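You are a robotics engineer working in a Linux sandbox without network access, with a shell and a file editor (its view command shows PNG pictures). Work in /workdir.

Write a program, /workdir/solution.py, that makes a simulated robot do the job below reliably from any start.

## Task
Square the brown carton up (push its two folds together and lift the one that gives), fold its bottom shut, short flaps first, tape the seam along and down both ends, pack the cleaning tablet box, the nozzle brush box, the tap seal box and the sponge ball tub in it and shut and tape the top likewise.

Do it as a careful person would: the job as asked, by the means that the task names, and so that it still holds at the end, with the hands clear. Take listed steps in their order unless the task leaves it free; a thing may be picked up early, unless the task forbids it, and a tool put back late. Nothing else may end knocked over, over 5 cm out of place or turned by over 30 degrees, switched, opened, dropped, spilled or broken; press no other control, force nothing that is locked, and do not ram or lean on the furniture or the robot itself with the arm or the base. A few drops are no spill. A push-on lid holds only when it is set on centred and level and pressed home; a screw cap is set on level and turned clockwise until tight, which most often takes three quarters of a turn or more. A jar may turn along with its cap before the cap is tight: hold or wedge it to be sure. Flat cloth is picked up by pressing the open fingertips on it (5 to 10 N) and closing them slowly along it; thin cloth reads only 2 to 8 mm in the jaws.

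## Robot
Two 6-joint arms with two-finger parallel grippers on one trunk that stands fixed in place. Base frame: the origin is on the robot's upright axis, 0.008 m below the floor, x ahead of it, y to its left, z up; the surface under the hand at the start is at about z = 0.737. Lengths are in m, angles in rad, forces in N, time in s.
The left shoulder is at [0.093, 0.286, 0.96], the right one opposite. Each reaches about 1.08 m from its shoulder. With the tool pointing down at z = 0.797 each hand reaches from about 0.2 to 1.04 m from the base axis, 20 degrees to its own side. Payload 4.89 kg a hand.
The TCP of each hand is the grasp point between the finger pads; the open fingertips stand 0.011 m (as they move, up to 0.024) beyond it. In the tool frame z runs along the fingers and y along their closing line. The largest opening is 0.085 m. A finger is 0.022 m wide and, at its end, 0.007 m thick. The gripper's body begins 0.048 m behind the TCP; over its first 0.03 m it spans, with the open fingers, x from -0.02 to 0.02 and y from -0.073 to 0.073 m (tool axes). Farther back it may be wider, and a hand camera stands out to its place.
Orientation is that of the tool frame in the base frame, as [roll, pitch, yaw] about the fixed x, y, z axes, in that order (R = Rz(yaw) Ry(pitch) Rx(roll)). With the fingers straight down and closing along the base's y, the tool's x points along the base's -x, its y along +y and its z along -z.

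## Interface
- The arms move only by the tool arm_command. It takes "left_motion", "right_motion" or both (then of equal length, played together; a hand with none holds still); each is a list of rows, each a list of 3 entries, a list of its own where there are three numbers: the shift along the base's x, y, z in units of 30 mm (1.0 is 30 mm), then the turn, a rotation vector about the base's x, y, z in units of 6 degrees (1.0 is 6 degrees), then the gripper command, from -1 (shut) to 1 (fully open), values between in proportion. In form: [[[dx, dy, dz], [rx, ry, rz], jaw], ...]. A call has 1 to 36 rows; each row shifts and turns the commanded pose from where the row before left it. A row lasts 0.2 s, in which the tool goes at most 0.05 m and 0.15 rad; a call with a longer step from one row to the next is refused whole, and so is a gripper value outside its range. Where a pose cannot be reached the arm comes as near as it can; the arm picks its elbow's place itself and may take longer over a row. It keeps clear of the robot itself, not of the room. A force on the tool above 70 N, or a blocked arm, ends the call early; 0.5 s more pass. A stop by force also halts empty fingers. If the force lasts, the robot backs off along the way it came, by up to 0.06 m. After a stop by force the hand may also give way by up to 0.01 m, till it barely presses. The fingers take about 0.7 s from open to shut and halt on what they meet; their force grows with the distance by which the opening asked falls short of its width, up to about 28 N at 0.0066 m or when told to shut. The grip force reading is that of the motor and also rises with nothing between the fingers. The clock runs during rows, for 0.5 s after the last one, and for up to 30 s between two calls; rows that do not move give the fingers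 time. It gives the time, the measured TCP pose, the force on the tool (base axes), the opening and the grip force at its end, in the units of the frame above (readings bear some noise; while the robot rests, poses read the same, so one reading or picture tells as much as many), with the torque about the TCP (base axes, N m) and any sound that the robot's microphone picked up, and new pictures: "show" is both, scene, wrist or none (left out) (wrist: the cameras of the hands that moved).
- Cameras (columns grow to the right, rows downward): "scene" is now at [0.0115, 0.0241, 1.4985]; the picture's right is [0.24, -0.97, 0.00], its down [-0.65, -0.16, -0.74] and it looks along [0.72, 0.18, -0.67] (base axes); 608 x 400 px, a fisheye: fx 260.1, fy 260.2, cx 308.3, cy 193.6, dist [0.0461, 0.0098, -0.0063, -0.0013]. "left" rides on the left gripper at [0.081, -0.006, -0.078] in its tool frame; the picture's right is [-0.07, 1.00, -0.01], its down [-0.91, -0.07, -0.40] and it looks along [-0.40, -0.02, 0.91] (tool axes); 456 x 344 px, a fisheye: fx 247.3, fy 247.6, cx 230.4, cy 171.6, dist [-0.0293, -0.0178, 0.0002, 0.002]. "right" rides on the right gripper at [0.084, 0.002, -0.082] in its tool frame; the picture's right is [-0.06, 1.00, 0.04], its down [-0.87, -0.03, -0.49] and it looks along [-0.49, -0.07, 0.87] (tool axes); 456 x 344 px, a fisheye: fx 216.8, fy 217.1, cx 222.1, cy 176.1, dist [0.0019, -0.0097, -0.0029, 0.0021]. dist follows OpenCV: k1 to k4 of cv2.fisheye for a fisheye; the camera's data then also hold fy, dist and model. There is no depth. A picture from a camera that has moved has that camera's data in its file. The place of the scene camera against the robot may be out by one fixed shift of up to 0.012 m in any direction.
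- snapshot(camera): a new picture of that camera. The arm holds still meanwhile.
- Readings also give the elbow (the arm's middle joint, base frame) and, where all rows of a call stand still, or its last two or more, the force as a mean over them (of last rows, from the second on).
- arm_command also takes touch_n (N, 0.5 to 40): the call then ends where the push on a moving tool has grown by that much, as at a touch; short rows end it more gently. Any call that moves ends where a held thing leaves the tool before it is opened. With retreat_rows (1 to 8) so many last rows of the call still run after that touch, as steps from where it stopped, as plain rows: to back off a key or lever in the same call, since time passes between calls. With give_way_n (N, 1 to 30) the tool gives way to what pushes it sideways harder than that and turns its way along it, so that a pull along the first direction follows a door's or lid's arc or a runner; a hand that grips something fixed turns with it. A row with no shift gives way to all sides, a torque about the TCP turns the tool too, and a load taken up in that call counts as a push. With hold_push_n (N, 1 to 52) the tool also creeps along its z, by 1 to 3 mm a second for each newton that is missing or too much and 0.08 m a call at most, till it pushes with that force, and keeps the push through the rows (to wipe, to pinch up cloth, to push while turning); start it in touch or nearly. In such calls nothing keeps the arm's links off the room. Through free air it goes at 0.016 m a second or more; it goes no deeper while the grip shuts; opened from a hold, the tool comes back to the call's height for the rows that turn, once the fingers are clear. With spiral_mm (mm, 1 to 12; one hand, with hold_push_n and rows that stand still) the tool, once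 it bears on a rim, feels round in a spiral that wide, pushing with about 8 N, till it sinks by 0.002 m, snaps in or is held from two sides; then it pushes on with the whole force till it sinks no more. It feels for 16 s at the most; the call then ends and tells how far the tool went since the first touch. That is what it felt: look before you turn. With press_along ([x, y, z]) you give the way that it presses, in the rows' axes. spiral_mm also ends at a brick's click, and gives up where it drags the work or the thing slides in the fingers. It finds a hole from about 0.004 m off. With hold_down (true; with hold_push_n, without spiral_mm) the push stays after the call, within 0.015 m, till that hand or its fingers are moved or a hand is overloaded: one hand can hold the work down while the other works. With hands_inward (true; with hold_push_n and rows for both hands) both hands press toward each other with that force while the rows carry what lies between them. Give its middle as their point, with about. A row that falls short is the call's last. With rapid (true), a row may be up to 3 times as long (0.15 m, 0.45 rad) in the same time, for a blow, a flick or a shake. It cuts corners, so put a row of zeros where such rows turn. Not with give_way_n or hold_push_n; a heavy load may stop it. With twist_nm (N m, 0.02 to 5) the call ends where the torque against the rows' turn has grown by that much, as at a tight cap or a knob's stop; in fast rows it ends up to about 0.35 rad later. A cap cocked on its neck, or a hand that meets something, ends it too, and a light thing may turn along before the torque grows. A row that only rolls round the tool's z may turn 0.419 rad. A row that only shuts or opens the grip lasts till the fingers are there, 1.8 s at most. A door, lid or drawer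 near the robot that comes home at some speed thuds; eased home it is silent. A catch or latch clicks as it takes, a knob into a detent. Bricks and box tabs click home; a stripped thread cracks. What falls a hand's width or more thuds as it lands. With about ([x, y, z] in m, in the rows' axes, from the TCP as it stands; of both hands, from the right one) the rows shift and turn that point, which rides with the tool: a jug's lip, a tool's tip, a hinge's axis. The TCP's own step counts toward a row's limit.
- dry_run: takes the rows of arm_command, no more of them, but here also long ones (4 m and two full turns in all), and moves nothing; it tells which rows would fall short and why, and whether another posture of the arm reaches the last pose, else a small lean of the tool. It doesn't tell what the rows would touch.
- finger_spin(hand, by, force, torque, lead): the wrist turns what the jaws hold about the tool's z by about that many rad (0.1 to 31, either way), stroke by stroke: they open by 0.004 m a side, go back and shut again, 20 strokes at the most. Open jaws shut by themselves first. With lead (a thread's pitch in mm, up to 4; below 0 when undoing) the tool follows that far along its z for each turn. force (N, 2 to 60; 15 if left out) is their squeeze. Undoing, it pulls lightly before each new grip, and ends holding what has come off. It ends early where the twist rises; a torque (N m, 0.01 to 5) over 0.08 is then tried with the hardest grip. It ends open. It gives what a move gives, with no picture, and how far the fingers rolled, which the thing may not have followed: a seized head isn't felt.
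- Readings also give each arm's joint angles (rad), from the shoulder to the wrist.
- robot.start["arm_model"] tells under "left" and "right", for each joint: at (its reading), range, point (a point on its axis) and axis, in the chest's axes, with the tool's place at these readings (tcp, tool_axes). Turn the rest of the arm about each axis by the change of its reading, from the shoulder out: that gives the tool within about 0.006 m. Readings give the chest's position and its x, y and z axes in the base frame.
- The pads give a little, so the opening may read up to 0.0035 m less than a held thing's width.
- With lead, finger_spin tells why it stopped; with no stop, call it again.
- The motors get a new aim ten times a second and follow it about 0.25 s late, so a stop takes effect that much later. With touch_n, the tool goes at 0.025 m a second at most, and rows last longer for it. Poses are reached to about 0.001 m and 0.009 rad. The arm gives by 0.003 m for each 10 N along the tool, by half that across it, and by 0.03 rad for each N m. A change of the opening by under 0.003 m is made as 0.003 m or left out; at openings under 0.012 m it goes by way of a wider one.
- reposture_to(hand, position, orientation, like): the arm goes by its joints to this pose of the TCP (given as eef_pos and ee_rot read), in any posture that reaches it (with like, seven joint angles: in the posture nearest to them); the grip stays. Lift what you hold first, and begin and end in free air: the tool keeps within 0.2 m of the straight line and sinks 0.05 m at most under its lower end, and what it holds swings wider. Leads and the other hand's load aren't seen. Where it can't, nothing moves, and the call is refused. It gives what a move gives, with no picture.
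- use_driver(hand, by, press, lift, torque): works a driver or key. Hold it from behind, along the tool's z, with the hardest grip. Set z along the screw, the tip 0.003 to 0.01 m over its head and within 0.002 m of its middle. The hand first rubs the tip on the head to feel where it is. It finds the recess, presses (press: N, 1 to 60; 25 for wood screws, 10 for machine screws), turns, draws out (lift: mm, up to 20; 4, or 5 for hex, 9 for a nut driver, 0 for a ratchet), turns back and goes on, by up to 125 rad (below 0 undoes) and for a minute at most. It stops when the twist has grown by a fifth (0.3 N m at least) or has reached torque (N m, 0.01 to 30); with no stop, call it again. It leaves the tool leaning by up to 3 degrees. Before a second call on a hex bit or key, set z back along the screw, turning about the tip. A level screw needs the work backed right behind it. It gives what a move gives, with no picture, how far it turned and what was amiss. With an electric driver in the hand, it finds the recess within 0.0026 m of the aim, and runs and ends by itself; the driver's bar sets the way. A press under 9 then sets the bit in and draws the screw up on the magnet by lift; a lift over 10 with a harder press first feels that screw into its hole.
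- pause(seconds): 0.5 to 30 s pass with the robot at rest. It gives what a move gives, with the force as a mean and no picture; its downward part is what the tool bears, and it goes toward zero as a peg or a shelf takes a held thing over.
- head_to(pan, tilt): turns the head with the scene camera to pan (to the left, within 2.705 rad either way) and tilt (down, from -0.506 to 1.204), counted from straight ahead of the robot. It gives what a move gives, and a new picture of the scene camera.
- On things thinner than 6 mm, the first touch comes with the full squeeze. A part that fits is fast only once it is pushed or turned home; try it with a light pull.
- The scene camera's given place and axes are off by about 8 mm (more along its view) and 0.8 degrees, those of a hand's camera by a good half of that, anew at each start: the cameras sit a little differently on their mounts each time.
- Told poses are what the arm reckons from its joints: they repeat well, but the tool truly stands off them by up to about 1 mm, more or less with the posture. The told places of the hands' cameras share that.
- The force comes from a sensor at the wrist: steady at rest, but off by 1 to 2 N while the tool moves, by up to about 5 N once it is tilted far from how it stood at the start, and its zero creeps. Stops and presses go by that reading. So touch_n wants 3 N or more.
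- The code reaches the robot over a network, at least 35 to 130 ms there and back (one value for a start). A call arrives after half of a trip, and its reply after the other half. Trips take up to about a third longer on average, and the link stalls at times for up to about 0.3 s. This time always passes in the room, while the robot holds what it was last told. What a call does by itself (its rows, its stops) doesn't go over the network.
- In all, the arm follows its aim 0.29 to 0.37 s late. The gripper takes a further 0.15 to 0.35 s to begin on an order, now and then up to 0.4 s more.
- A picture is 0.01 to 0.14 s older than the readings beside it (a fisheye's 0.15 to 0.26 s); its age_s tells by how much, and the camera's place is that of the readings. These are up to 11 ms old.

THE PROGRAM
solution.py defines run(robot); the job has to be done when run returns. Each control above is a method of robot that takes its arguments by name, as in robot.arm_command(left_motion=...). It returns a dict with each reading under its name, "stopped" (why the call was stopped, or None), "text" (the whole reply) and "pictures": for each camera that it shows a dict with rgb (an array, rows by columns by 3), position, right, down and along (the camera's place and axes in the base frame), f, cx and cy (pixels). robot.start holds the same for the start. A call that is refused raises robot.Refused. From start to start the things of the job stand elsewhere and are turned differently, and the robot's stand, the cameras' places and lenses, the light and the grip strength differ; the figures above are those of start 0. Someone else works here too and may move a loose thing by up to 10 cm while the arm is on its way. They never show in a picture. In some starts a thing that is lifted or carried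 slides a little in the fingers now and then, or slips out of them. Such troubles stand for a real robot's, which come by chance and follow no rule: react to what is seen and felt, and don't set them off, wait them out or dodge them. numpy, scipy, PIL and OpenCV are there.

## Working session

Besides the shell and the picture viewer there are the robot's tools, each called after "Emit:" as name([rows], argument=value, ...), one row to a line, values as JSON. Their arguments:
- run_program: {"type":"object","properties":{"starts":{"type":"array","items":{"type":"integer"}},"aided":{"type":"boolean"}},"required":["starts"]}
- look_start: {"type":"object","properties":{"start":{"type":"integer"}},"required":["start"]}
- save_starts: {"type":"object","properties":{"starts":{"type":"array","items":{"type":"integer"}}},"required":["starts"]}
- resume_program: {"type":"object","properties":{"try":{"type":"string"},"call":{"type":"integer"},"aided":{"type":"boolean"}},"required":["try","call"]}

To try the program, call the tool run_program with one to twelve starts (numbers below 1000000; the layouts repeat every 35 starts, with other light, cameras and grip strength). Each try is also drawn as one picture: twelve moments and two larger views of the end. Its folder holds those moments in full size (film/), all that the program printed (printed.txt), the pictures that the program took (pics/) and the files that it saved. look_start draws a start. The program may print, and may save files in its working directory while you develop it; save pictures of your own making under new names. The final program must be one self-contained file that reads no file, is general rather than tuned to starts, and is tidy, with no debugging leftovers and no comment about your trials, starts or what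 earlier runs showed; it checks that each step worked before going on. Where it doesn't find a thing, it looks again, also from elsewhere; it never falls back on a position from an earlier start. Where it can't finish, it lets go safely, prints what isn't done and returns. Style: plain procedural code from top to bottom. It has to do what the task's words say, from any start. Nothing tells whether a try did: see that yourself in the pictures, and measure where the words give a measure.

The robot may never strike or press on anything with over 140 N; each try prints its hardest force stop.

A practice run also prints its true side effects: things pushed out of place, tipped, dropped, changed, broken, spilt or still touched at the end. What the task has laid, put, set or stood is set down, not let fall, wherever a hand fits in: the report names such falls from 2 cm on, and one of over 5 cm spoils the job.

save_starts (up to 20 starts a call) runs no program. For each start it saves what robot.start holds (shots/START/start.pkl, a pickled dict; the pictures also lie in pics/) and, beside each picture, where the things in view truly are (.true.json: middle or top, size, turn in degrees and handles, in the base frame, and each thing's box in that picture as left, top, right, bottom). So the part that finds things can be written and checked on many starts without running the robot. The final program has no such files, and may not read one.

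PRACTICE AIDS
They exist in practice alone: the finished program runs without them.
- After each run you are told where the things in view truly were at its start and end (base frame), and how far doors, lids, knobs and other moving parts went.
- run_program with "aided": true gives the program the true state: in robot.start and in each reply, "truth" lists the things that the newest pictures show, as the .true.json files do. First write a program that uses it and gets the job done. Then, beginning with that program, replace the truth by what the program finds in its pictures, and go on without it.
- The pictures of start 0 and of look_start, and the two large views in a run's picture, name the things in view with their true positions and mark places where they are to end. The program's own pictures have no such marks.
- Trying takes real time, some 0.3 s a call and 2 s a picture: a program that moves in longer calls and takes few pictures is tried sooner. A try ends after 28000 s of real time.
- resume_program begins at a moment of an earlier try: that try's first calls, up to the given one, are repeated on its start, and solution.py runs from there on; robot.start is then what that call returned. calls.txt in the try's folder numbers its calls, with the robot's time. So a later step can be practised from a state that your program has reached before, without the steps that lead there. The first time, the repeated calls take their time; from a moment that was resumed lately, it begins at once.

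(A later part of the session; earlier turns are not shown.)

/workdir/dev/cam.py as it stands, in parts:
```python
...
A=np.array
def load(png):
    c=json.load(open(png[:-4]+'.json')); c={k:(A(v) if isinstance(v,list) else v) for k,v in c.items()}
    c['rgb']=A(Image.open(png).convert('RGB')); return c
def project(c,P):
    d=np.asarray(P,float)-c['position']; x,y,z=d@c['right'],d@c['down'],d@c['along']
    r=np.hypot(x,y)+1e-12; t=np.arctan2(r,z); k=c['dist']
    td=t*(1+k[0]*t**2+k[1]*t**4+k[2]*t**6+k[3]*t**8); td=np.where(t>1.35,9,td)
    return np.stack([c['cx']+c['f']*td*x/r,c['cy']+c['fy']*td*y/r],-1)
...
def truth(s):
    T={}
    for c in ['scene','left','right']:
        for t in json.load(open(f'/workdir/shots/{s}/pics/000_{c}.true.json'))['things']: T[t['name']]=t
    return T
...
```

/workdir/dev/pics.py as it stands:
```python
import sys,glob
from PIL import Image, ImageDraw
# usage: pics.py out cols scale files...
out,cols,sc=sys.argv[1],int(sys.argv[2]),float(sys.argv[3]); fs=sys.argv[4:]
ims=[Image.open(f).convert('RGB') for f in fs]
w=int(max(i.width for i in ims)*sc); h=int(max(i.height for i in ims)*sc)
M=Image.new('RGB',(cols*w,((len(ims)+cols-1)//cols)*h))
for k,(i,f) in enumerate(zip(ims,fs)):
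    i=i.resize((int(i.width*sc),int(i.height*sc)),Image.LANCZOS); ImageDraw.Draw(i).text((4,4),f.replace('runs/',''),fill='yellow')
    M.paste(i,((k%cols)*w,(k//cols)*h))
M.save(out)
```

```bash
cd /workdir/dev; cat > room.py <<'E'
from cam import *
from scipy.optimize import minimize
from scipy import ndimage
def edges(P):
    D,W,x0,y0,y1,h,x1=P
    E=[((0,0,0),(0,W,0)),((0,0,0),(.45,0,0)),((0,W,0),(D,W,0)),((D,0,0),(D,W,0)),
       ((x0,y0,0),(x0,y0,h)),((x0,y1,0),(x0,y1,h)),((x0,y0,h),(x0,y1,h)),((x0,y0,h),(x1,y0,h)),((x0,y1,h),(x1,y1,h)),((x1,y0,h),(x1,y1,h))]
    pts=[];ds=[]
    for k,(a,b) in enumerate(E):
        a,b=A(a,float),A(b,float); n=[50,25,40,30,25,25,12,15,15,5][k]
        t=(np.arange(n)+.5)/n; pts.append(a+t[:,None]*(b-a)); ds.append(np.tile((b-a)/np.linalg.norm(b-a),(n,1)))
    return np.vstack(pts),np.vstack(ds)
P0=[.8,.84,.28,-.025,-.14,.64,1.2]
def Rz(a): return A([[np.cos(a),-np.sin(a),0],[np.sin(a),np.cos(a),0],[0,0,1]])
def grads(c,s):
    lab=cv2.GaussianBlur(cv2.cvtColor(c['rgb'],cv2.COLOR_RGB2LAB).astype(np.float32)*A([1,2,2],np.float32),(0,0),s)
    return cv2.Sobel(lab,-1,1,0)/8*s,cv2.Sobel(lab,-1,0,1)/8*s
def score(c,G,X,pts,ds):
    # X: n x 4
    X=np.atleast_2d(X); R=Rz(X[0,3]); P=pts@R.T+X[:,None,:3]
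    u=project(c,P); t=project(c,P+0.005*ds@R.T)-u; t/=np.linalg.norm(t,axis=-1,keepdims=True)+1e-9
    u=u.astype(np.float32)
    gx,gy=[cv2.remap(g,u[...,0],u[...,1],cv2.INTER_LINEAR) for g in G]
    ac=np.linalg.norm(gx*t[...,1:]-gy*t[...,:1],axis=-1); al=np.linalg.norm(gx*t[...,:1]+gy*t[...,1:],axis=-1)
    return (np.maximum(ac-2*al,0)/(ac+5)).mean(-1)
def find(c,z):
    pts,ds=edges(P0); G=grads(c,3.0); best=[]
    xs,ys=np.meshgrid(np.arange(.1,.6,.02),np.arange(-.55,.25,.02))
    for a in np.radians(np.arange(-76,21,2)):
        X=np.c_[xs.ravel(),ys.ravel(),np.full(xs.size,z),np.full(xs.size,a)]; s=score(c,G,X,pts[::2],ds[::2]); best.append((s.max(),X[s.argmax()]))
    best.sort(key=lambda b:-b[0]); G=grads(c,1.2); out=[]
    for s,X in best[:5]:
        f=lambda v:-score(c,G,A([v[0],v[1],z,v[2]]),pts,ds)[0]
        v=X[[0,1,3]]; r=minimize(f,v,method='Nelder-Mead',options=dict(initial_simplex=np.vstack([v,v+np.eye(3)*.012]),xatol=3e-4))
        out.append((-r.fun,A([r.x[0],r.x[1],z,r.x[2]])))
    return max(out,key=lambda b:b[0])
if __name__=='__main__':
    np.set_printoptions(precision=3,suppress=True)
    ims=[];res={}
    for s in range(35):
        c=load(f'../shots/{s}/pics/000_scene.png'); T=truth(s); z=T['red tape gun']['foot_top_z'][0]
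        sc,X=find(c,z); R=Rz(X[3]); f=lambda p:((A(p)-X[:3])@R)[:2]; res[s]=X.tolist(); y=np.degrees(X[3])
        i=T['brown carton inside']; Rc=Rz(np.radians(i['yaw'])); cc=A(i['top'])+Rc@[.075,.045,0]
        print(s,'%.2f'%sc,X[:2],'%.0f'%y,'L',f([.06,.42,0]),'R',f([.06,-.42,0]),'cart',f(cc),'%.0f'%((i['yaw']-y+90+180)%360-180),'gun',f(T['red tape gun']['centre']),'%.0f'%(T['red tape gun']['yaw']-y),f(T['carton leaflet']['centre']) if 'carton leaflet' in T else '')
        im=c['rgb'].copy()
        for u in project(c,edges(P0)[0]@R.T+X[:3]): cv2.circle(im,(int(round(u[0])),int(round(u[1]))),1,(0,0,255),-1)
        ims.append(im[:,120:600])
    json.dump(res,open('tables.json','w'))
    ims.append(ims[0]*0)
    Image.fromarray(np.vstack([np.hstack(ims[i:i+6]) for i in range(0,36,6)])).resize((1920,1600),Image.LANCZOS).save('v.png')
E
time python3 room.py
```

```text
0 0.52 [ 0.397 -0.117] -33 L [-0.575  0.268] R [-0.119 -0.437] cart [0.177 0.358] 13 gun [0.247 0.1  ] 31 
1 0.42 [ 0.18  -0.191] -41 L [-0.492  0.382] R [ 0.06  -0.251] cart [0.118 0.411] 6 gun [0.222 0.099] 59 
2 0.41 [ 0.255 -0.184] -30 L [-0.472  0.425] R [-0.051 -0.302] cart [0.26  0.434] -2 gun [0.205 0.143] 8 
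3 0.37 [ 0.38  -0.111] -33 L [-0.558  0.271] R [-0.1   -0.434] cart [0.142 0.368] -1 gun [0.183 0.09 ] 51 
4 0.44 [ 0.26  -0.227] -42 L [-0.579  0.352] R [-0.022 -0.277] cart [0.168 0.36 ] -19 gun [0.299 0.13 ] 35 
5 0.38 [ 0.272 -0.106] -8 L [-0.287  0.49 ] R [-0.163 -0.341] cart [0.273 0.421] -13 gun [0.208 0.164] -49 
6 0.47 [ 0.23  -0.198] -54 L [-0.602  0.222] R [ 0.081 -0.267] cart [0.154 0.405] -20 gun [0.179 0.091] -2 
7 0.43 [ 0.228 -0.214] -51 L [-0.598  0.269] R [ 0.054 -0.26 ] cart [0.251 0.419] -3 gun [0.222 0.124] -3 [0.555 0.306]
8 0.43 [ 0.235 -0.125] -43 L [-0.5    0.278] R [ 0.074 -0.335] cart [0.226 0.389] 25 gun [0.294 0.106] -26 
9 0.35 [ 0.194 -0.213] -44 L [-0.534  0.365] R [ 0.046 -0.242] cart [0.161 0.396] -0 gun [0.199 0.09 ] 53 
10 0.34 [ 0.286 -0.074] -3 L [-0.249  0.483] R [-0.21  -0.356] cart [0.173 0.398] -0 gun [0.177 0.129] -28 
11 0.39 [ 0.215 -0.188] -57 L [-0.596  0.198] R [ 0.111 -0.256] cart [0.235 0.398] -16 gun [0.288 0.1  ] 24 
12 0.47 [ 0.322 -0.172] -38 L [-0.568  0.311] R [-0.057 -0.356] cart [0.245 0.38 ] 52 gun [0.278 0.095] 13 
13 0.34 [ 0.21 -0.21] -59 L [-0.617  0.197] R [ 0.102 -0.238] cart [0.144 0.38 ] -10 gun [0.268 0.132] 34 [0.645 0.517]
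14 0.43 [ 0.271 -0.257] -41 L [-0.6    0.378] R [-0.054 -0.261] cart [0.139 0.413] -11 gun [0.214 0.104] 40 
15 0.46 [ 0.217 -0.178] -51 L [-0.563  0.256] R [ 0.088 -0.275] cart [0.149 0.397] 18 gun [0.294 0.107] 55 
16 0.48 [ 0.295 -0.206] -49 L [-0.625  0.239] R [ 0.005 -0.317] cart [0.137 0.377] -27 gun [0.213 0.145] -18 
17 0.43 [ 0.197 -0.235] -57 L [-0.621  0.247] R [ 0.079 -0.216] cart [0.258 0.442] 83 gun [0.193 0.184] -36 
18 0.41 [ 0.164 -0.24 ] -57 L [-0.611  0.269] R [ 0.095 -0.185] cart [0.239 0.391] 17 gun [0.287 0.136] 10 
19 0.25 [ 0.187 -0.115] -42 L [-0.451  0.315] R [ 0.108 -0.312] cart [0.194 0.474] 24 gun [0.26  0.122] 75 
20 0.28 [ 0.214 -0.241] -54 L [-0.624  0.266] R [ 0.053 -0.231] cart [0.126 0.346] 13 gun [0.293 0.111] 19 [0.537 0.48 ]
21 0.52 [ 0.218 -0.177] -47 L [-0.545  0.291] R [ 0.071 -0.281] cart [0.207 0.401] 4 gun [0.223 0.095] 6 
22 0.36 [ 0.238 -0.378] -30 L [-0.556  0.599] R [-0.132 -0.126] cart [0.14  0.328] 3 gun [0.233 0.082] 0 [0.544 0.398]
23 0.36 [ 0.247 -0.272] -43 L [-0.612  0.373] R [-0.034 -0.237] cart [0.23  0.412] 7 gun [0.272 0.134] -8 [0.605 0.438]
24 0.43 [ 0.286 -0.177] -39 L [-0.549  0.326] R [-0.025 -0.331] cart [0.147 0.388] -4 gun [0.195 0.062] 50 
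25 0.36 [ 0.223 -0.211] -54 L [-0.606  0.239] R [ 0.073 -0.255] cart [0.176 0.405] 1 gun [0.211 0.075] -0 [0.578 0.387]
26 0.45 [ 0.327 -0.193] -40 L [-0.599  0.296] R [-0.057 -0.346] cart [0.155 0.38 ] -2 gun [0.166 0.122] 6 
27 0.45 [ 0.213 -0.258] -39 L [-0.548  0.428] R [-0.016 -0.222] cart [0.227 0.383] 85 gun [0.263 0.087] -11 
28 0.32 [ 0.219 -0.174] -47 L [-0.542  0.29 ] R [ 0.071 -0.284] cart [0.219 0.407] 5 gun [0.246 0.131] 30 
29 0.51 [ 0.281 -0.066] -31 L [-0.441  0.301] R [-0.006 -0.417] cart [0.144 0.398] -13 gun [0.242 0.111] 15 
30 0.38 [ 0.296 -0.271] -39 L [-0.615  0.393] R [-0.092 -0.264] cart [0.157 0.38 ] -0 gun [0.198 0.06 ] 59 
31 0.36 [ 0.24  -0.245] -42 L [-0.578  0.375] R [-0.018 -0.251] cart [0.166 0.36 ] 19 gun [0.237 0.119] 1 [0.588 0.38 ]
32 0.50 [ 0.251 -0.178] -48 L [-0.573  0.256] R [ 0.054 -0.303] cart [0.146 0.425] -5 gun [0.217 0.107] 42 
33 0.44 [ 0.167 -0.163] -40 L [-0.454  0.381] R [ 0.081 -0.266] cart [0.201 0.428] -50 gun [0.189 0.103] 35 [0.532 0.346]
34 0.38 [ 0.271 -0.207] -31 L [-0.505  0.427] R [-0.07  -0.292] cart [0.186 0.417] 6 gun [0.25  0.118] 48 [0.57  0.408]
real	0m53.056s
user	0m45.317s
sys	0m8.079s
```

View /workdir/dev/v.png

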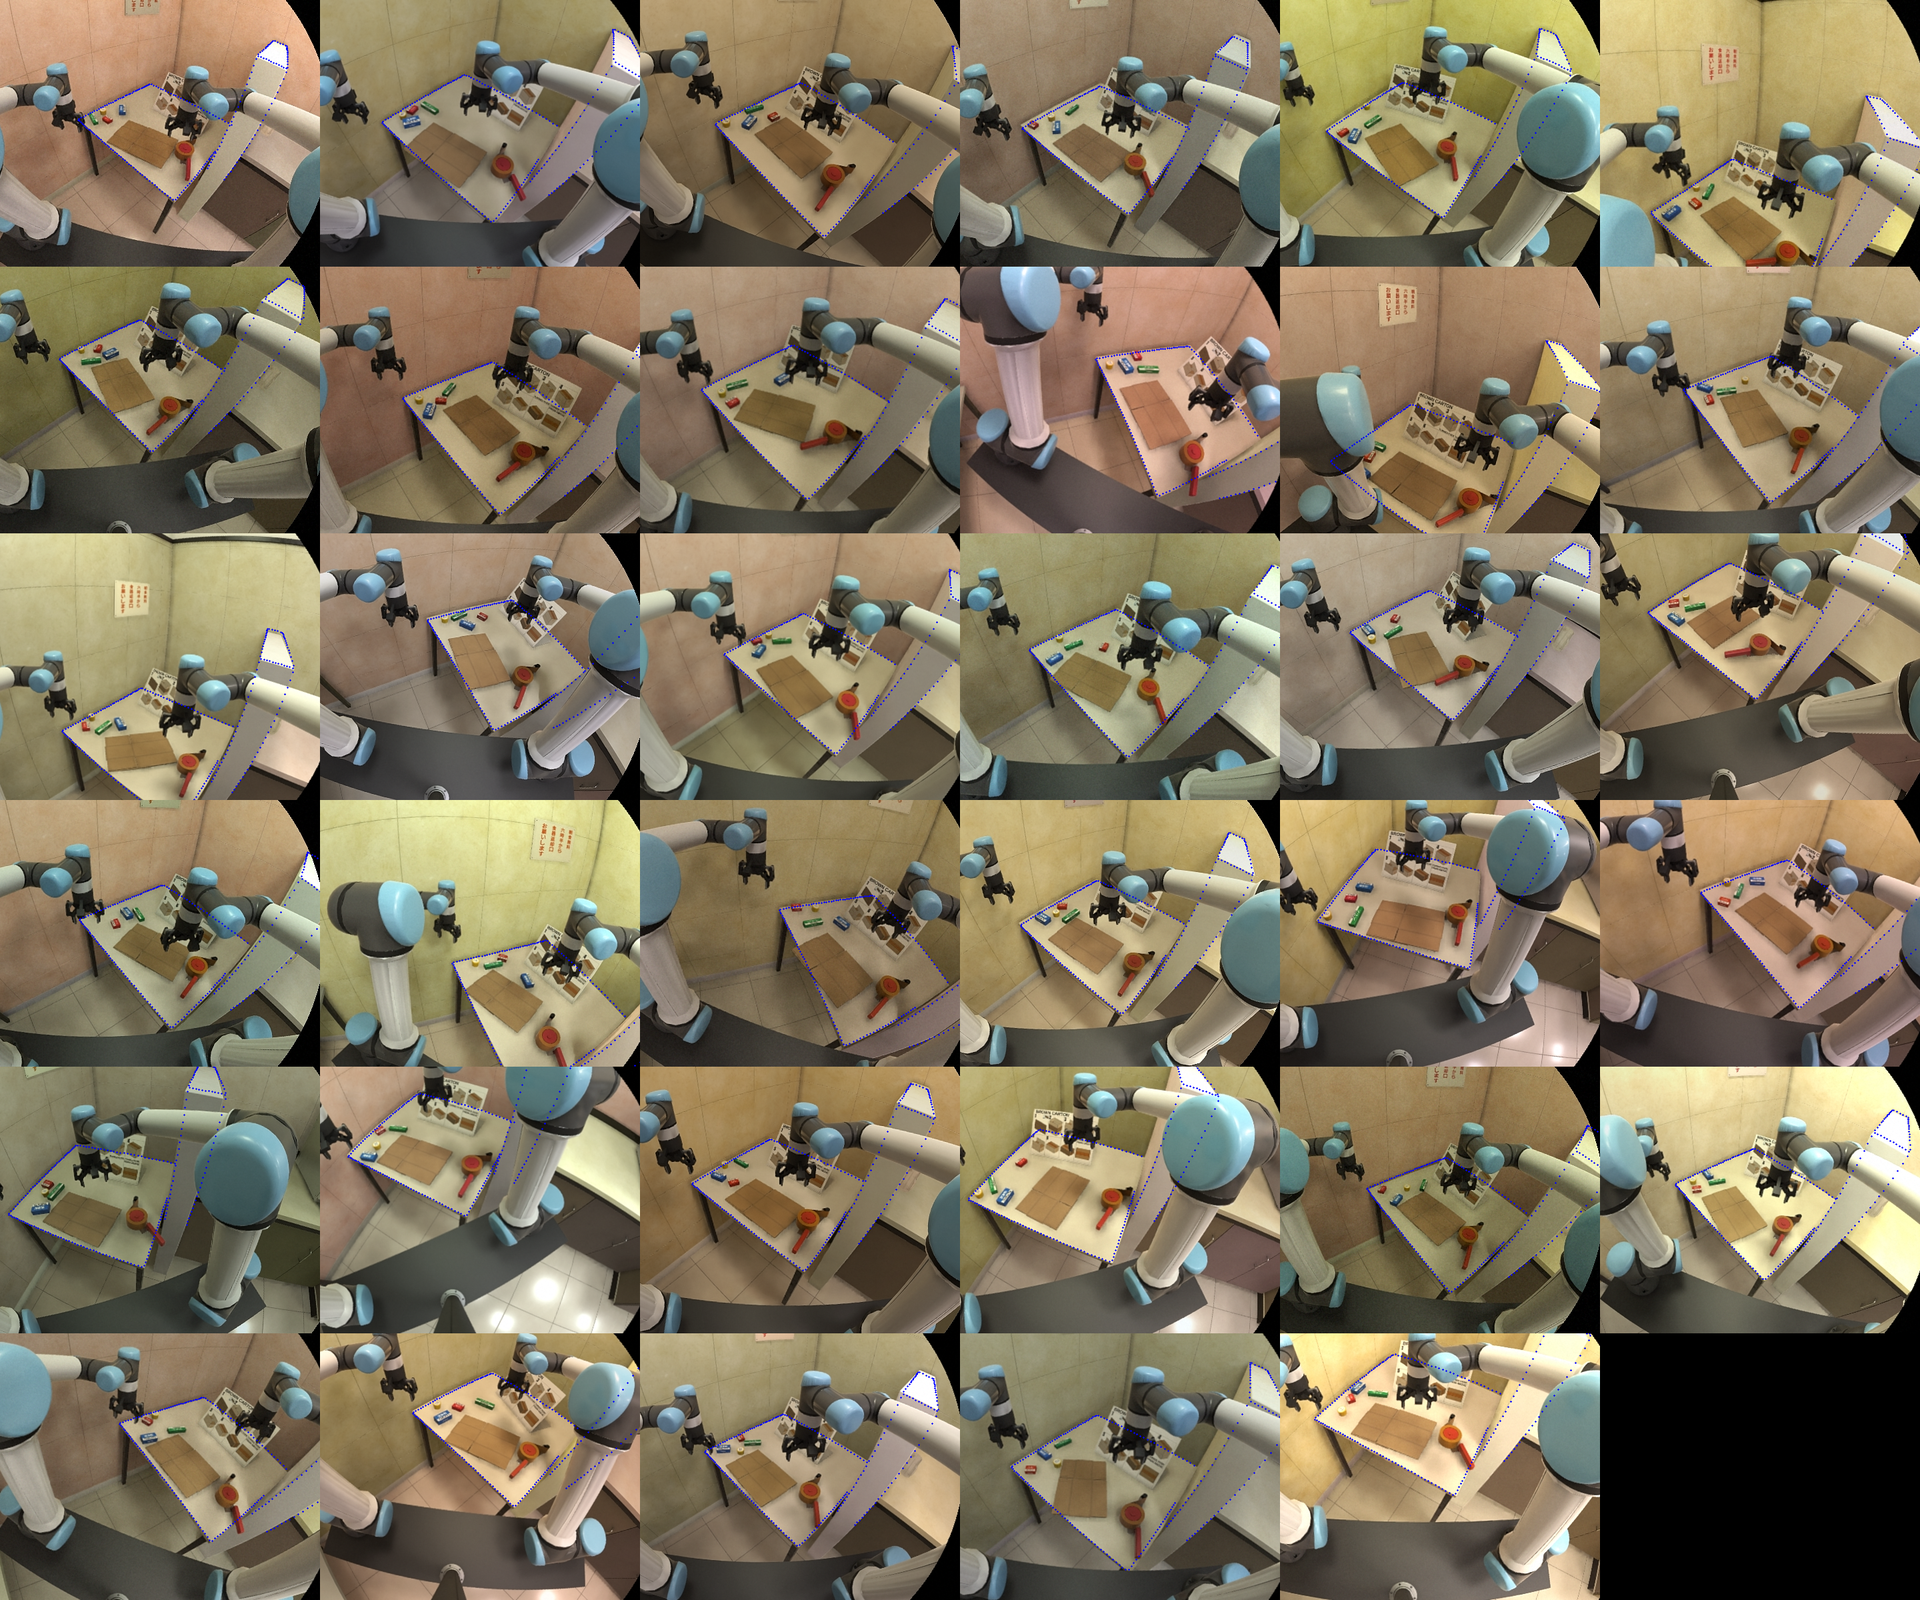

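```bash
mkdir -p /workdir/src; cd /workdir; cat > src/a_core.py <<'E'
import math

import cv2
import numpy as np
from scipy.optimize import least_squares, minimize
from scipy.spatial.transform import Rotation

HANDS = ("left", "right")
X, Y, Z = np.eye(3)
OPEN = 0.085

# What the program knows as it goes: the robot, its last readings and aims, and the things found.
now = {}


# ---------------------------------------------------------------- geometry

def vec(*values):
    return np.array(values, float)


def unit(v):
    return np.asarray(v, float) / np.linalg.norm(v)


def turn(axis, degrees, point=(0, 0, 0)):
    """The 4x4 turn about an axis through a point."""
    x, y, z = unit(axis)
    cross = np.array([[0, -z, y], [z, 0, -x], [-y, x, 0]])
    angle = math.radians(degrees)
    pose = np.eye(4)
    pose[:3, :3] += math.sin(angle) * cross + (1 - math.cos(angle)) * cross @ cross
    pose[:3, 3] = point - pose[:3, :3] @ point
    return pose


def shift(*offset):
    pose = np.eye(4)
    pose[:3, 3] = np.ravel(offset)
    return pose


def frame(point, z_axis, x_hint):
    """The pose at a point with this z axis and with its x axis as near to the hint as may be."""
    z = unit(z_axis)
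    x = unit(x_hint - z * np.dot(x_hint, z))
    pose = shift(point)
    pose[:3, :3] = np.column_stack([x, np.cross(z, x), z])
    return pose


def inverse(pose):
    return np.linalg.inv(pose)


def apply(pose, points):
    return np.asarray(points, float) @ pose[:3, :3].T + pose[:3, 3]


def heading(direction):
    return math.degrees(math.atan2(direction[1], direction[0]))


def wrap(degrees, period=360):
    return (degrees + period / 2) % period - period / 2


def step_between(a, b):
    """The shift and the rotation vector, in base axes, from one pose to another."""
    return b[:3, 3] - a[:3, 3], Rotation.from_matrix(b[:3, :3] @ a[:3, :3].T).as_rotvec()


def stepped(pose, offset, rotation):
    moved = shift(pose[:3, 3] + offset)
    moved[:3, :3] = Rotation.from_rotvec(rotation).as_matrix() @ pose[:3, :3]
    return moved


def blend(a, b, share):
    offset, rotation = step_between(a, b)
    return stepped(a, offset * share, rotation * share)


# ---------------------------------------------------------------- arm model
# The right arm is the mirror image of the left one, so both are worked out as a left arm.

ARM_FOOT = vec(0.06, 0.42, 0.9602)
UPPER_ARM, FOREARM, WRIST_ASIDE, WRIST_AHEAD, WRIST_TO_TCP = 0.425, 0.392, 0.134, 0.1, 0.242
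JOINT_LOW = vec(-2.967, -1.658, 0.035, -1.152, -2.967, -3.054)
JOINT_HIGH = vec(2.967, 1.955, 2.862, 4.765, 2.967, 3.054)


def mirror_of(hand):
    return vec(1, 1 if hand == "left" else -1, 1)


def solve_joints(hand, poses, wrist=1):
    """Joint angles (elbow up) for an array of tool poses, and how much reach is left at each."""
    m = mirror_of(hand)
    axes = poses[:, :3, :3] * m[:, None] * m
    centre = poses[:, :3, 3] * m - WRIST_TO_TCP * axes[:, :, 2] - ARM_FOOT
    radius = np.hypot(centre[:, 0], centre[:, 1])
    aside = np.arcsin(np.minimum(WRIST_ASIDE / radius, 1))
    swing = np.arctan2(centre[:, 1], centre[:, 0]) + aside
    c, s = np.cos(swing)[:, None], np.sin(swing)[:, None]
    axes = axes * vec(-1, 1, -1)
    ahead, left, up = c * axes[:, 0] + s * axes[:, 1], c * axes[:, 1] - s * axes[:, 0], axes[:, 2]
    pitch = np.arctan2(wrist * ahead[:, 2], wrist * up[:, 2])
    out = radius * np.cos(aside) - WRIST_AHEAD * np.cos(pitch)
    high = centre[:, 2] + WRIST_AHEAD * np.sin(pitch)
    span = np.hypot(out, high)
    elbow = np.arccos(np.clip((span ** 2 - UPPER_ARM ** 2 - FOREARM ** 2) / (2 * UPPER_ARM * FOREARM), -1, 1))
    lift = np.arctan2(out, high) - np.arctan2(FOREARM * np.sin(elbow), UPPER_ARM + FOREARM * np.cos(elbow))
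    joints = np.column_stack([-swing, lift, elbow, (lift + elbow - pitch + 1.33) % (2 * np.pi) - 1.33,
                              wrist * np.arccos(np.clip(left[:, 2], -1, 1)),
                              np.arctan2(wrist * left[:, 0], wrist * left[:, 1])])
    return joints, np.minimum(UPPER_ARM + FOREARM - span, radius - WRIST_ASIDE - 0.02)


def arm_balls(hand, joints):
    """Balls that cover the links, for an array of joint angles: their middles and their radii."""
    q = joints[:, :, None]
    ahead = np.cos(q[:, 0]) * X - np.sin(q[:, 0]) * Y
    inward = np.cross(ahead, Z)
    elbow = ARM_FOOT + UPPER_ARM * (np.sin(q[:, 1]) * ahead + np.cos(q[:, 1]) * Z)
    slope = q[:, 1] + q[:, 2]
    wrist = elbow + FOREARM * (np.sin(slope) * ahead + np.cos(slope) * Z)
    link = np.cos(slope - q[:, 3]) * ahead - np.sin(slope - q[:, 3]) * Z
    tool = np.cos(q[:, 4]) * inward + np.sin(q[:, 4]) * np.cross(link, inward)
    knuckle = wrist + WRIST_ASIDE * inward
    centre = knuckle + WRIST_AHEAD * link
    rods = [(ARM_FOOT + 0.14 * inward, elbow + 0.14 * inward, 0.06, 8),
            (elbow - 0.005 * inward, elbow + 0.09 * inward, 0.06, 3),
            (elbow + 0.007 * inward, wrist + 0.007 * inward, 0.043, 11),
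            (wrist - 0.015 * inward, knuckle, 0.043, 5),
            (knuckle - 0.02 * link, centre, 0.043, 4),
            (centre - 0.025 * tool, centre + 0.13 * tool, 0.043, 5)]
    middles = [a + (b - a) * share for a, b, _, count in rods for share in np.linspace(0, 1, count)]
    radii = [radius for _, _, radius, count in rods for _ in range(count)]
    return np.stack(middles, 1) * mirror_of(hand), np.array(radii)


def box_distance(points, pose, low, high):
    """Signed distance from points to a box that spans low..high in the given frame."""
    beyond = np.abs((points - pose[:3, 3]) @ pose[:3, :3] - (high + low) / 2) - (high - low) / 2
    return np.linalg.norm(np.maximum(beyond, 0), axis=-1) + np.minimum(beyond.max(-1), 0)


# ---------------------------------------------------------------- moving

def begin(robot):
    now.clear()
    now.update(robot=robot, reading=robot.start, aim={}, gap={})
    for hand in HANDS:
        now["aim"][hand] = measured(hand)
        now["gap"][hand] = min(opening(hand), OPEN)


def measured(hand):
    pose = shift(now["reading"][hand + "_eef_pos"])
    pose[:3, :3] = Rotation.from_euler("xyz", now["reading"][hand + "_ee_rot"]).as_matrix()
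    return pose


def aim(hand):
    return now["aim"][hand].copy()


def force(hand):
    return vec(*now["reading"][hand + "_wrist_force"])


def opening(hand):
    return now["reading"][hand + "_gripper_width"]


def joints_of(hand):
    return np.delete(vec(*now["reading"][hand + "_joint angles"]), 2)


def fill_in(starts, routes, stride, swing):
    """Splits the routes of one or both hands into equally many small steps."""
    steps = {hand: [] for hand in routes}
    last = dict(starts)
    for index in range(max(len(route) for route in routes.values())):
        goals = {hand: route[min(index, len(route) - 1)] for hand, route in routes.items()}
        legs = {hand: step_between(last[hand], goals[hand]) for hand in routes}
        length = max(max(np.linalg.norm(offset) / stride, np.linalg.norm(rotation) / swing)
                     for offset, rotation in legs.values())
        count = max(1, math.ceil(length - 1e-6))
        for hand, (offset, rotation) in legs.items():
            steps[hand] += [stepped(last[hand], offset * k / count, rotation * k / count) for k in range(1, count + 1)]
        last.update(goals)
    return steps


def play(routes, speed=0.2, spin=0.65, **options):
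    """Moves the hands through their poses (speed in m/s, spin in rad/s). Returns why it stopped, or None."""
    steps = fill_in(now["aim"], routes, speed * 0.2, spin * 0.2)
    for first in range(0, len(next(iter(steps.values()))), 36):
        motions = {}
        for hand, poses in steps.items():
            rows = motions[hand + "_motion"] = []
            for pose in poses[first:first + 36]:
                offset, rotation = step_between(now["aim"][hand], pose)
                rows.append([(offset / 0.03).tolist(), (np.degrees(rotation) / 6).tolist(),
                             float(2 * now["gap"][hand] / OPEN - 1)])
                now["aim"][hand] = pose
        now["reading"] = now["robot"].arm_command(**motions, **options)
        if now["reading"]["stopped"] or "hold_push_n" in options or "give_way_n" in options:
            for hand in steps:
                now["aim"][hand] = measured(hand)
            if now["reading"]["stopped"]:
                return now["reading"]["stopped"]
    return None


def set_gaps(**gaps):
    """Opens or shuts the jaws to these widths and waits for them."""
    now["gap"].update(gaps)
    play({hand: [aim(hand)] * 3 for hand in gaps})
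E
cat > dev/dbg.py <<'E'

# ---------------------------------------------------------------- development helpers
import pickle, time
np.set_printoptions(precision=4, suppress=True, linewidth=200)
TRUTH = {}
LOG = []
class Spy:
    def __init__(s, r):
        s.r = r; s.start = r.start; s.Refused = r.Refused; s.n = 0; s.note(r.start)
    def note(s, o):
        for t in o.get('truth') or []:
            TRUTH[t['name'].replace('brown carton ', '')] = dict(t, n=s.n)
    def __getattr__(s, k):
        f = getattr(s.r, k)
        def g(**kw):
            o = f(**kw); s.n += 1; s.note(o)
            if o.get('stopped') and 'touch_n' not in kw: print('  [%d] STOP' % s.n, o['stopped'])
            ex = [l for l in o['text'].split('\n') if not l.startswith(('clock', 'left_', 'right_', 'chest', 'head', 'left joints', 'right joints', 'taken', 'stops so far', 'stopped', 'hardest'))]
            if ex and VERBOSE: print('  [%d]' % s.n, ex)
            return o
        return g
VERBOSE = True
def st(tag='', *hands):
    print('[%d]' % now['robot'].n, tag, *['%s p%s e%s F%s T%s w%.4f' % (h[0], measured(h)[:3, 3], np.round((measured(h)[:3, 3] - aim(h)[:3, 3]) * 1000, 1), force(h), now['reading'][h + '_ft_torque'], opening(h)) for h in hands or HANDS])
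def snap(*cams):
    for c in cams: o = now['robot'].snapshot(camera=c)
    return o['pictures'][c]
def angles():
    n = now['robot'].n
    print('   ang', {k.replace(' flap', '').replace('bottom', 'B').replace('top', 'T'): t['now'] for k, t in sorted(TRUTH.items()) if 'now' in t and t['n'] == n})
def go(h, *poses, **kw):
    return play({h: list(poses)}, **kw)
E
cat > dev/mk.sh <<'E'
#!/bin/bash
# usage: mk.sh exp.py  -> solution.py from core + debug + experiment
cd /workdir; cat src/[a-y]_*.py dev/dbg.py "$@" > solution.py; python3 -m py_compile solution.py
E
chmod +x dev/mk.sh
python3 - <<'E'
exec(open('/workdir/src/a_core.py').read())
def P(p,r):
    T=shift(p); T[:3,:3]=Rotation.from_euler('xyz',r).as_matrix(); return T[None]
print(solve_joints('right',P([0.702, -0.0925, 0.9332],[-2.969, -0.258, 3.009])),[0.302, 0.789, 0.0, 0.951, 1.433, 1.621, 0.419])
print(solve_joints('left',P([0.5007, 0.3914, 0.993],[3.142, 0.0, -3.141])))
for w in (1,-1):
    T=P([0.702, -0.0925, 0.9332],[-2.969, -0.258, 3.009]); q,_=solve_joints('right',T,w); print(q,arm_balls('right',q)[0][0,-1]+T[0,:3,2]*.112)
E
cat > dev/e1.py <<'E'
def run(robot):
    robot = Spy(robot); begin(robot)
    g = TRUTH['red tape gun']; print(g)
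    G = shift(g['centre']) @ turn(Z, g['yaw'])
    go('right', frame([0.25,-0.05,1.05], -Z, -X), frame([0.1,-0.1,1.05], -Z, -Y))
    CAM = frame([0.081,-0.006,-0.078], [-0.40,-0.02,0.91], X)
    def look(t, d, dist, xh):
        go('left', G @ frame(vec(*t) - unit(d) * dist, d, xh) @ inverse(CAM)); robot.pause(seconds=0.5); snap('left')
    look([0,0,0], -Z, 0.26, Y-X*.5)
    look([0.11,0,0], -Z, 0.16, Y-X*.5)
    look([0.13,0,0], -Z-Y*1.0, 0.17, Y-Z)
    look([0.13,0,0], -Z-Y*1.0-X*1.0, 0.17, Y-Z)
    look([-0.06,0,0], -Z, 0.17, Y-X*.5)
    look([-0.05,0,0], -Z-Y, 0.19, Y-Z)
E
dev/mk.sh dev/e1.py
```

```text
(array([[0.30176253, 0.78783782, 0.95266496, 1.4351145 , 1.62082979,
        0.41961292]]), array([0.09078871])) [0.302, 0.789, 0.0, 0.951, 1.433, 1.621, 0.419]
(array([[-0.24370493, -0.09933667,  2.05754497,  1.95811025,  1.57040096,
        -0.2431123 ]]), array([0.28762062]))
[[0.30176253 0.78783782 0.95266496 1.4351145  1.62082979 0.41961292]] [ 0.702  -0.0925  0.9332]
[[ 0.30176253  1.37583865  0.          4.21204302 -1.62082979 -2.72197974]] [ 0.62862755 -0.11533853  0.91802579]
```

Emit:
run_program(starts=[3], aided=true)

```text
start 3: the program ran to its end; ended at 27 s after 19 calls; force stops 0; side effects: none; picture: runs/006_start3/film.png
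truly, at the start (base frame, m): cleaning tablet box middle [0.824, 0.355, 0.738], turned -162.0 degrees; brown carton inside top [0.704, 0.207, 0.801], turned -124.0 degrees; nozzle brush box middle [1.026, 0.304, 0.735], turned 156.0 degrees; tap seal box middle [0.822, 0.51, 0.735], turned -113.0 degrees; sponge ball tub middle [0.908, 0.414, 0.742], turned -101.0 degrees; red tape gun middle [0.583, -0.136, 0.752], turned 18.0 degrees; brown carton right bottom flap middle [0.567, 0.076, 0.727], turned to -0.0 degrees (shut 90.0, open 0.0); brown carton back wall middle [0.657, 0.057, 0.734], turned to 178.0 degrees (shut 90.0, open 0.0); brown carton back bottom flap middle [0.584, 0.107, 0.734], turned to 0.0 degrees (shut 90.0, open 0.0); brown carton back top flap middle [0.73, 0.008, 0.734], turned to 0.0 degrees (shut 90.0, open 0.0); brown carton front bottom flap middle [0.668, 0.231, 0.725], turned to 0.0 degrees (shut 90.0, open 0.0); brown carton left bottom flap middle [0.691, 0.258, 0.731], turned to 0.0 degrees (shut 90.0, open 0.0); brown carton left wall middle [0.761, 0.21, 0.731], turned to 2.0 degrees (shut 90.0, open 0.0); brown carton left top flap middle [0.831, 0.163, 0.731], turned to 0.0 degrees (shut 90.0, open 0.0)
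truly, at the end (base frame, m): cleaning tablet box middle [0.824, 0.355, 0.738], turned -162.0 degrees; brown carton inside top [0.704, 0.207, 0.801], turned -124.0 degrees; nozzle brush box middle [1.026, 0.304, 0.735], turned 156.0 degrees; tap seal box middle [0.822, 0.51, 0.735], turned -113.0 degrees; sponge ball tub middle [0.908, 0.414, 0.742], turned -101.0 degrees; red tape gun middle [0.583, -0.136, 0.752], turned 18.0 degrees; brown carton right bottom flap middle [0.567, 0.076, 0.727], turned to -0.0 degrees (shut 90.0, open 0.0); brown carton right wall middle [0.637, 0.028, 0.727], turned to 2.0 degrees (shut 90.0, open 0.0); brown carton back bottom flap middle [0.584, 0.107, 0.734], turned to 0.0 degrees (shut 90.0, open 0.0); brown carton back wall middle [0.657, 0.057, 0.734], turned to 178.0 degrees (shut 90.0, open 0.0); brown carton back top flap middle [0.73, 0.008, 0.734], turned to 0.0 degrees (shut 90.0, open 0.0)
truly, parts that move: brown carton right bottom flap turns from 90 (shut) to 0 (open) degrees: -0 at the start, -0 to -0 on the way, -0 at the end; brown carton back wall turns from 90 (shut) to 0 (open) degrees: 178 at the start, 178 to 178 on the way, 178 at the end; brown carton back bottom flap turns from 90 (shut) to 0 (open) degrees: 0 at the start, 0 to 0 on the way, 0 at the end; brown carton back top flap turns from 90 (shut) to 0 (open) degrees: 0 at the start, 0 to 0 on the way, 0 at the end; brown carton front bottom flap turns from 90 (shut) to 0 (open) degrees: 0 at the start, 0 to 0 on the way, 0 at the end; brown carton left bottom flap turns from 90 (shut) to 0 (open) degrees: 0 at the start, 0 to 0 on the way, 0 at the end; brown carton left wall turns from 90 (shut) to 0 (open) degrees: 2 at the start, 2 to 2 on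 the way, 2 at the end; brown carton left top flap turns from 90 (shut) to 0 (open) degrees: 0 at the start, 0 to 0 on the way, 0 at the end
{'name': 'red tape gun', 'centre': [0.583, -0.136, 0.752], 'size': [0.307, 0.125, 0.058], 'yaw': 18.0, 'tilt': 0, 'foot_top_z': [0.723, 0.781], 'handles': [[0.499, -0.181, 0.752]], 'n': 0}
  [2] ['left hand out of reach, approached as far as the arm can: row 17 (row 17: joint 3 at its end (1 is at the shoulder); short by 0.011 m and 0.017 rad)']
  [5] ['left hand out of reach, approached as far as the arm can: row 1 (row 1: joint 3 at its end (1 is at the shoulder); short by 0.013 m and 0.0 rad)']
  [14] ['the left wrist leant on something, up to 9 N']
  [15] ['the left wrist leant on something, up to 12 N']
  [17] ['the left wrist leant on something, up to 12 N']
```

```bash
cd /workdir; python3 dev/pics.py dev/v.png 3 1.4 $(ls runs/006_start3/pics/*left.png | grep -v 000_)
```

```text
(no output)
```

View /workdir/dev/v.png

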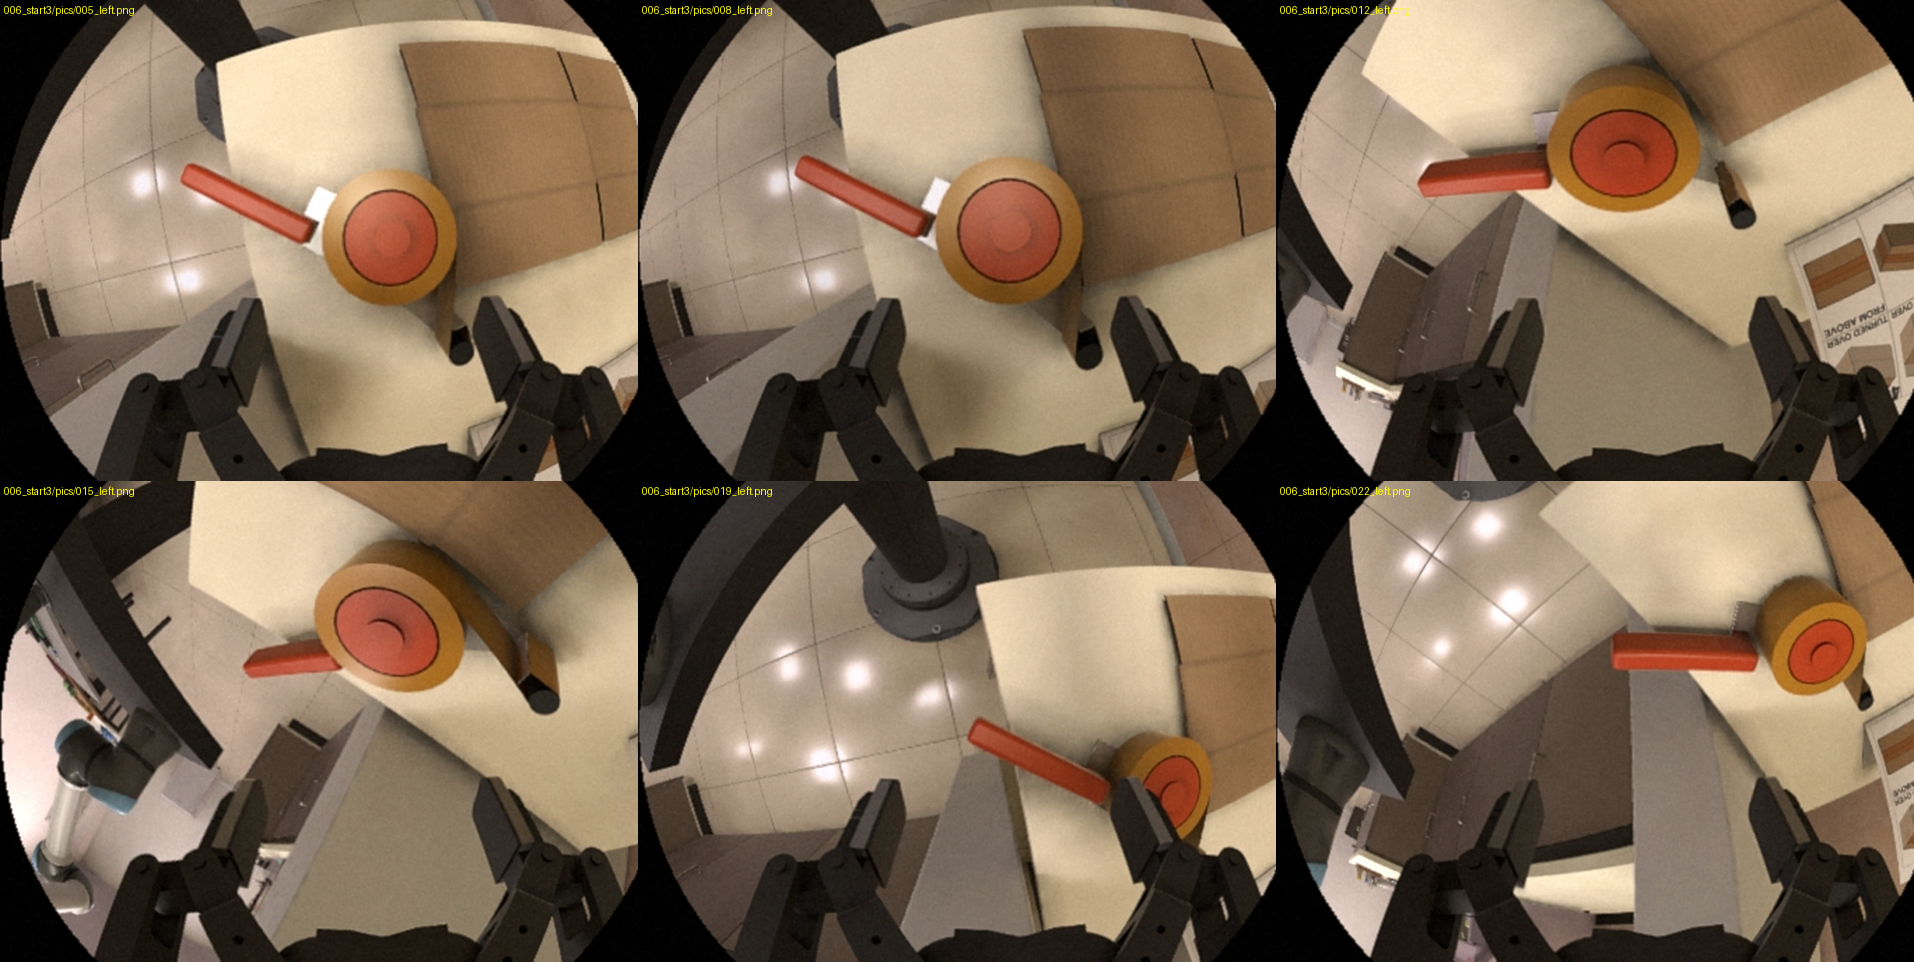

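```bash
cd /workdir; cat > dev/e1.py <<'E'
def run(robot):
    robot = Spy(robot); begin(robot)
    g = TRUTH['red tape gun']
    G = shift(g['centre']) @ turn(Z, g['yaw'])
    grip = frame([-0.06,-0.017,0.003], -Z, -X)
    go('right', shift(0,0,0.25) @ G @ grip, shift(0,0,0.06) @ G @ grip)
    set_gaps(right=0.06)
    go('right', G @ grip); st('at', 'right')
    set_gaps(right=0); st('shut', 'right'); snap('right')
    G = shift(0.42,0.15,0.95) @ turn(Z, 0)
    go('right', shift(0,0,0.1) @ aim('right'), G @ grip); robot.pause(seconds=0.5); st('up', 'right'); snap('right'); print(TRUTH['red tape gun'])
    CAM = frame([0.081,-0.006,-0.078], [-0.40,-0.02,0.91], X)
    def look(t, d, dist, xh):
        go('left', G @ frame(vec(*t) - unit(d) * dist, d, xh) @ inverse(CAM)); robot.pause(seconds=0.5); snap('left'); print(TRUTH['red tape gun']['centre'], TRUTH['red tape gun']['yaw'], TRUTH['red tape gun']['tilt'])
    go('left', frame([0.5,0.4,1.1],-Z,Y-X))
    look([0.12,0.02,0], -Z, 0.15, Y-X*.2)
    look([0.12,0.02,0], -Z-Y*.8, 0.14, Y-Z)
    go('left', frame([0.4,0.5,1.1],-Z,Y-X))
    G = shift(0.3,0.15,0.95) @ turn(Z, 80)
    go('right', G @ grip)
    look([0.12,0.03,0], -Z-X*1.2, 0.14, X-Z)
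    go('left', frame([0.3,0.55,1.1],-Z,Y-X))
    G = shift(0.35,0.15,0.95) @ turn(Z, 140)
    go('right', G @ grip)
    look([0.12,0.03,0], -Z+Y*1.2, 0.14, -Y-Z)
E
dev/mk.sh dev/e1.py
```

```text
(no output)
```

Emit:
run_program(starts=[10], aided=true)

```text
start 10: the program ran to its end; ended at 43 s after 25 calls; force stops 0; side effects: parcel gun is still touched; picture: runs/007_start10/film.png
truly, at the start (base frame, m): brown carton middle [0.481, 0.391, 0.74], turned -93.0 degrees; cleaning tablet box middle [0.36, 0.56, 0.756], turned -95.0 degrees; brown carton inside top [0.436, 0.393, 0.817], turned -93.0 degrees; nozzle brush box middle [0.559, 0.633, 0.752], turned -84.0 degrees; tap seal box middle [0.471, 0.6, 0.752], turned 17.0 degrees; sponge ball tub middle [0.469, 0.69, 0.758], turned 38.0 degrees; red tape gun middle [0.469, 0.046, 0.768], turned -31.0 degrees; brown carton left bottom flap middle [0.397, 0.43, 0.747], turned to 0.0 degrees (shut 90.0, open 0.0); brown carton left wall middle [0.482, 0.426, 0.747], turned to 2.0 degrees (shut 90.0, open 0.0); brown carton front bottom flap middle [0.392, 0.395, 0.74], turned to 0.0 degrees (shut 90.0, open 0.0); brown carton left top flap middle [0.567, 0.422, 0.747], turned to 0.0 degrees (shut 90.0, open 0.0); brown carton back wall middle [0.474, 0.241, 0.749], turned to 178.0 degrees (shut 90.0, open 0.0); brown carton back bottom flap middle [0.385, 0.245, 0.749], turned to 0.0 degrees (shut 90.0, open 0.0); brown carton back top flap middle [0.562, 0.237, 0.749], turned to 0.0 degrees (shut 90.0, open 0.0); brown carton front top flap middle [0.569, 0.387, 0.74], turned to 0.0 degrees (shut 90.0, open 0.0)
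truly, at the end (base frame, m): cleaning tablet box middle [0.36, 0.56, 0.756], turned -95.0 degrees; brown carton inside top [0.436, 0.393, 0.817], turned -93.0 degrees; nozzle brush box middle [0.559, 0.633, 0.752], turned -84.0 degrees; tap seal box middle [0.471, 0.6, 0.752], turned 17.0 degrees; sponge ball tub middle [0.469, 0.69, 0.758], turned 38.0 degrees; red tape gun middle [0.35, 0.15, 0.949], turned 140.0 degrees; brown carton back bottom flap middle [0.385, 0.245, 0.749], turned to 0.0 degrees (shut 90.0, open 0.0); brown carton back wall middle [0.474, 0.241, 0.749], turned to 178.0 degrees (shut 90.0, open 0.0); brown carton right top flap middle [0.557, 0.202, 0.743], turned to -0.0 degrees (shut 90.0, open 0.0); brown carton back top flap middle [0.562, 0.237, 0.749], turned to 0.0 degrees (shut 90.0, open 0.0); brown carton front bottom flap middle [0.392, 0.395, 0.74], turned to 0.0 degrees (shut 90.0, open 0.0); brown carton left bottom flap middle [0.397, 0.43, 0.747], turned to 0.0 degrees (shut 90.0, open 0.0); brown carton left wall middle [0.482, 0.426, 0.747], turned to 2.0 degrees (shut 90.0, open 0.0); brown carton front top flap middle [0.569, 0.387, 0.74], turned to 0.0 degrees (shut 90.0, open 0.0); brown carton left top flap middle [0.567, 0.422, 0.747], turned to 0.0 degrees (shut 90.0, open 0.0)
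truly, parts that move: brown carton left bottom flap turns from 90 (shut) to 0 (open) degrees: 0 at the start, 0 to 0 on the way, 0 at the end; brown carton left wall turns from 90 (shut) to 0 (open) degrees: 2 at the start, 2 to 2 on the way, 2 at the end; brown carton front bottom flap turns from 90 (shut) to 0 (open) degrees: 0 at the start, 0 to 0 on the way, 0 at the end; brown carton left top flap turns from 90 (shut) to 0 (open) degrees: 0 at the start, 0 to 0 on the way, 0 at the end; brown carton back wall turns from 90 (shut) to 0 (open) degrees: 178 at the start, 178 to 178 on the way, 178 at the end; brown carton back bottom flap turns from 90 (shut) to 0 (open) degrees: 0 at the start, 0 to 0 on the way, 0 at the end; brown carton back top flap turns from 90 (shut) to 0 (open) degrees: 0 at the start, 0 to 0 on the way, 0 at the end; brown carton front top flap turns from 90 (shut) to 0 (open) degrees: 0 at the start, 0 to 0 on the way, 0 at the end
[3] at r p[0.4088 0.0626 0.7707] e[-0.   0.3 -0.3] F[ 0.  -0.4  0.7] T[0.05, 0.0, 0.01] w0.0603
[4] shut r p[0.4088 0.0625 0.7709] e[-0.   0.2 -0.1] F[-1.5 -1.5  2.7] T[0.26, 0.13, -0.01] w0.0220
[7] up r p[0.3595 0.133  0.9536] e[-0.5  0.   0.6] F[ 0.6 -0.4 -4.4] T[-0.03, 0.42, -0.01] w0.0220
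{'name': 'red tape gun', 'centre': [0.419, 0.15, 0.95], 'size': [0.307, 0.125, 0.058], 'yaw': 0.0, 'tilt': 0, 'foot_top_z': [0.92, 0.979], 'handles': [[0.326, 0.133, 0.95]], 'n': 8}
[0.419, 0.15, 0.95] 0.0 0
[0.419, 0.15, 0.95] 0.0 0
[0.3, 0.149, 0.949] 80.0 0
[0.35, 0.15, 0.949] 140.0 0
```

```bash
cd /workdir; d=$(ls -d runs/* | tail -1); python3 dev/pics.py dev/v.png 3 1.4 $(ls $d/pics/*.png | grep -v 000_)
```

```text
(no output)
```

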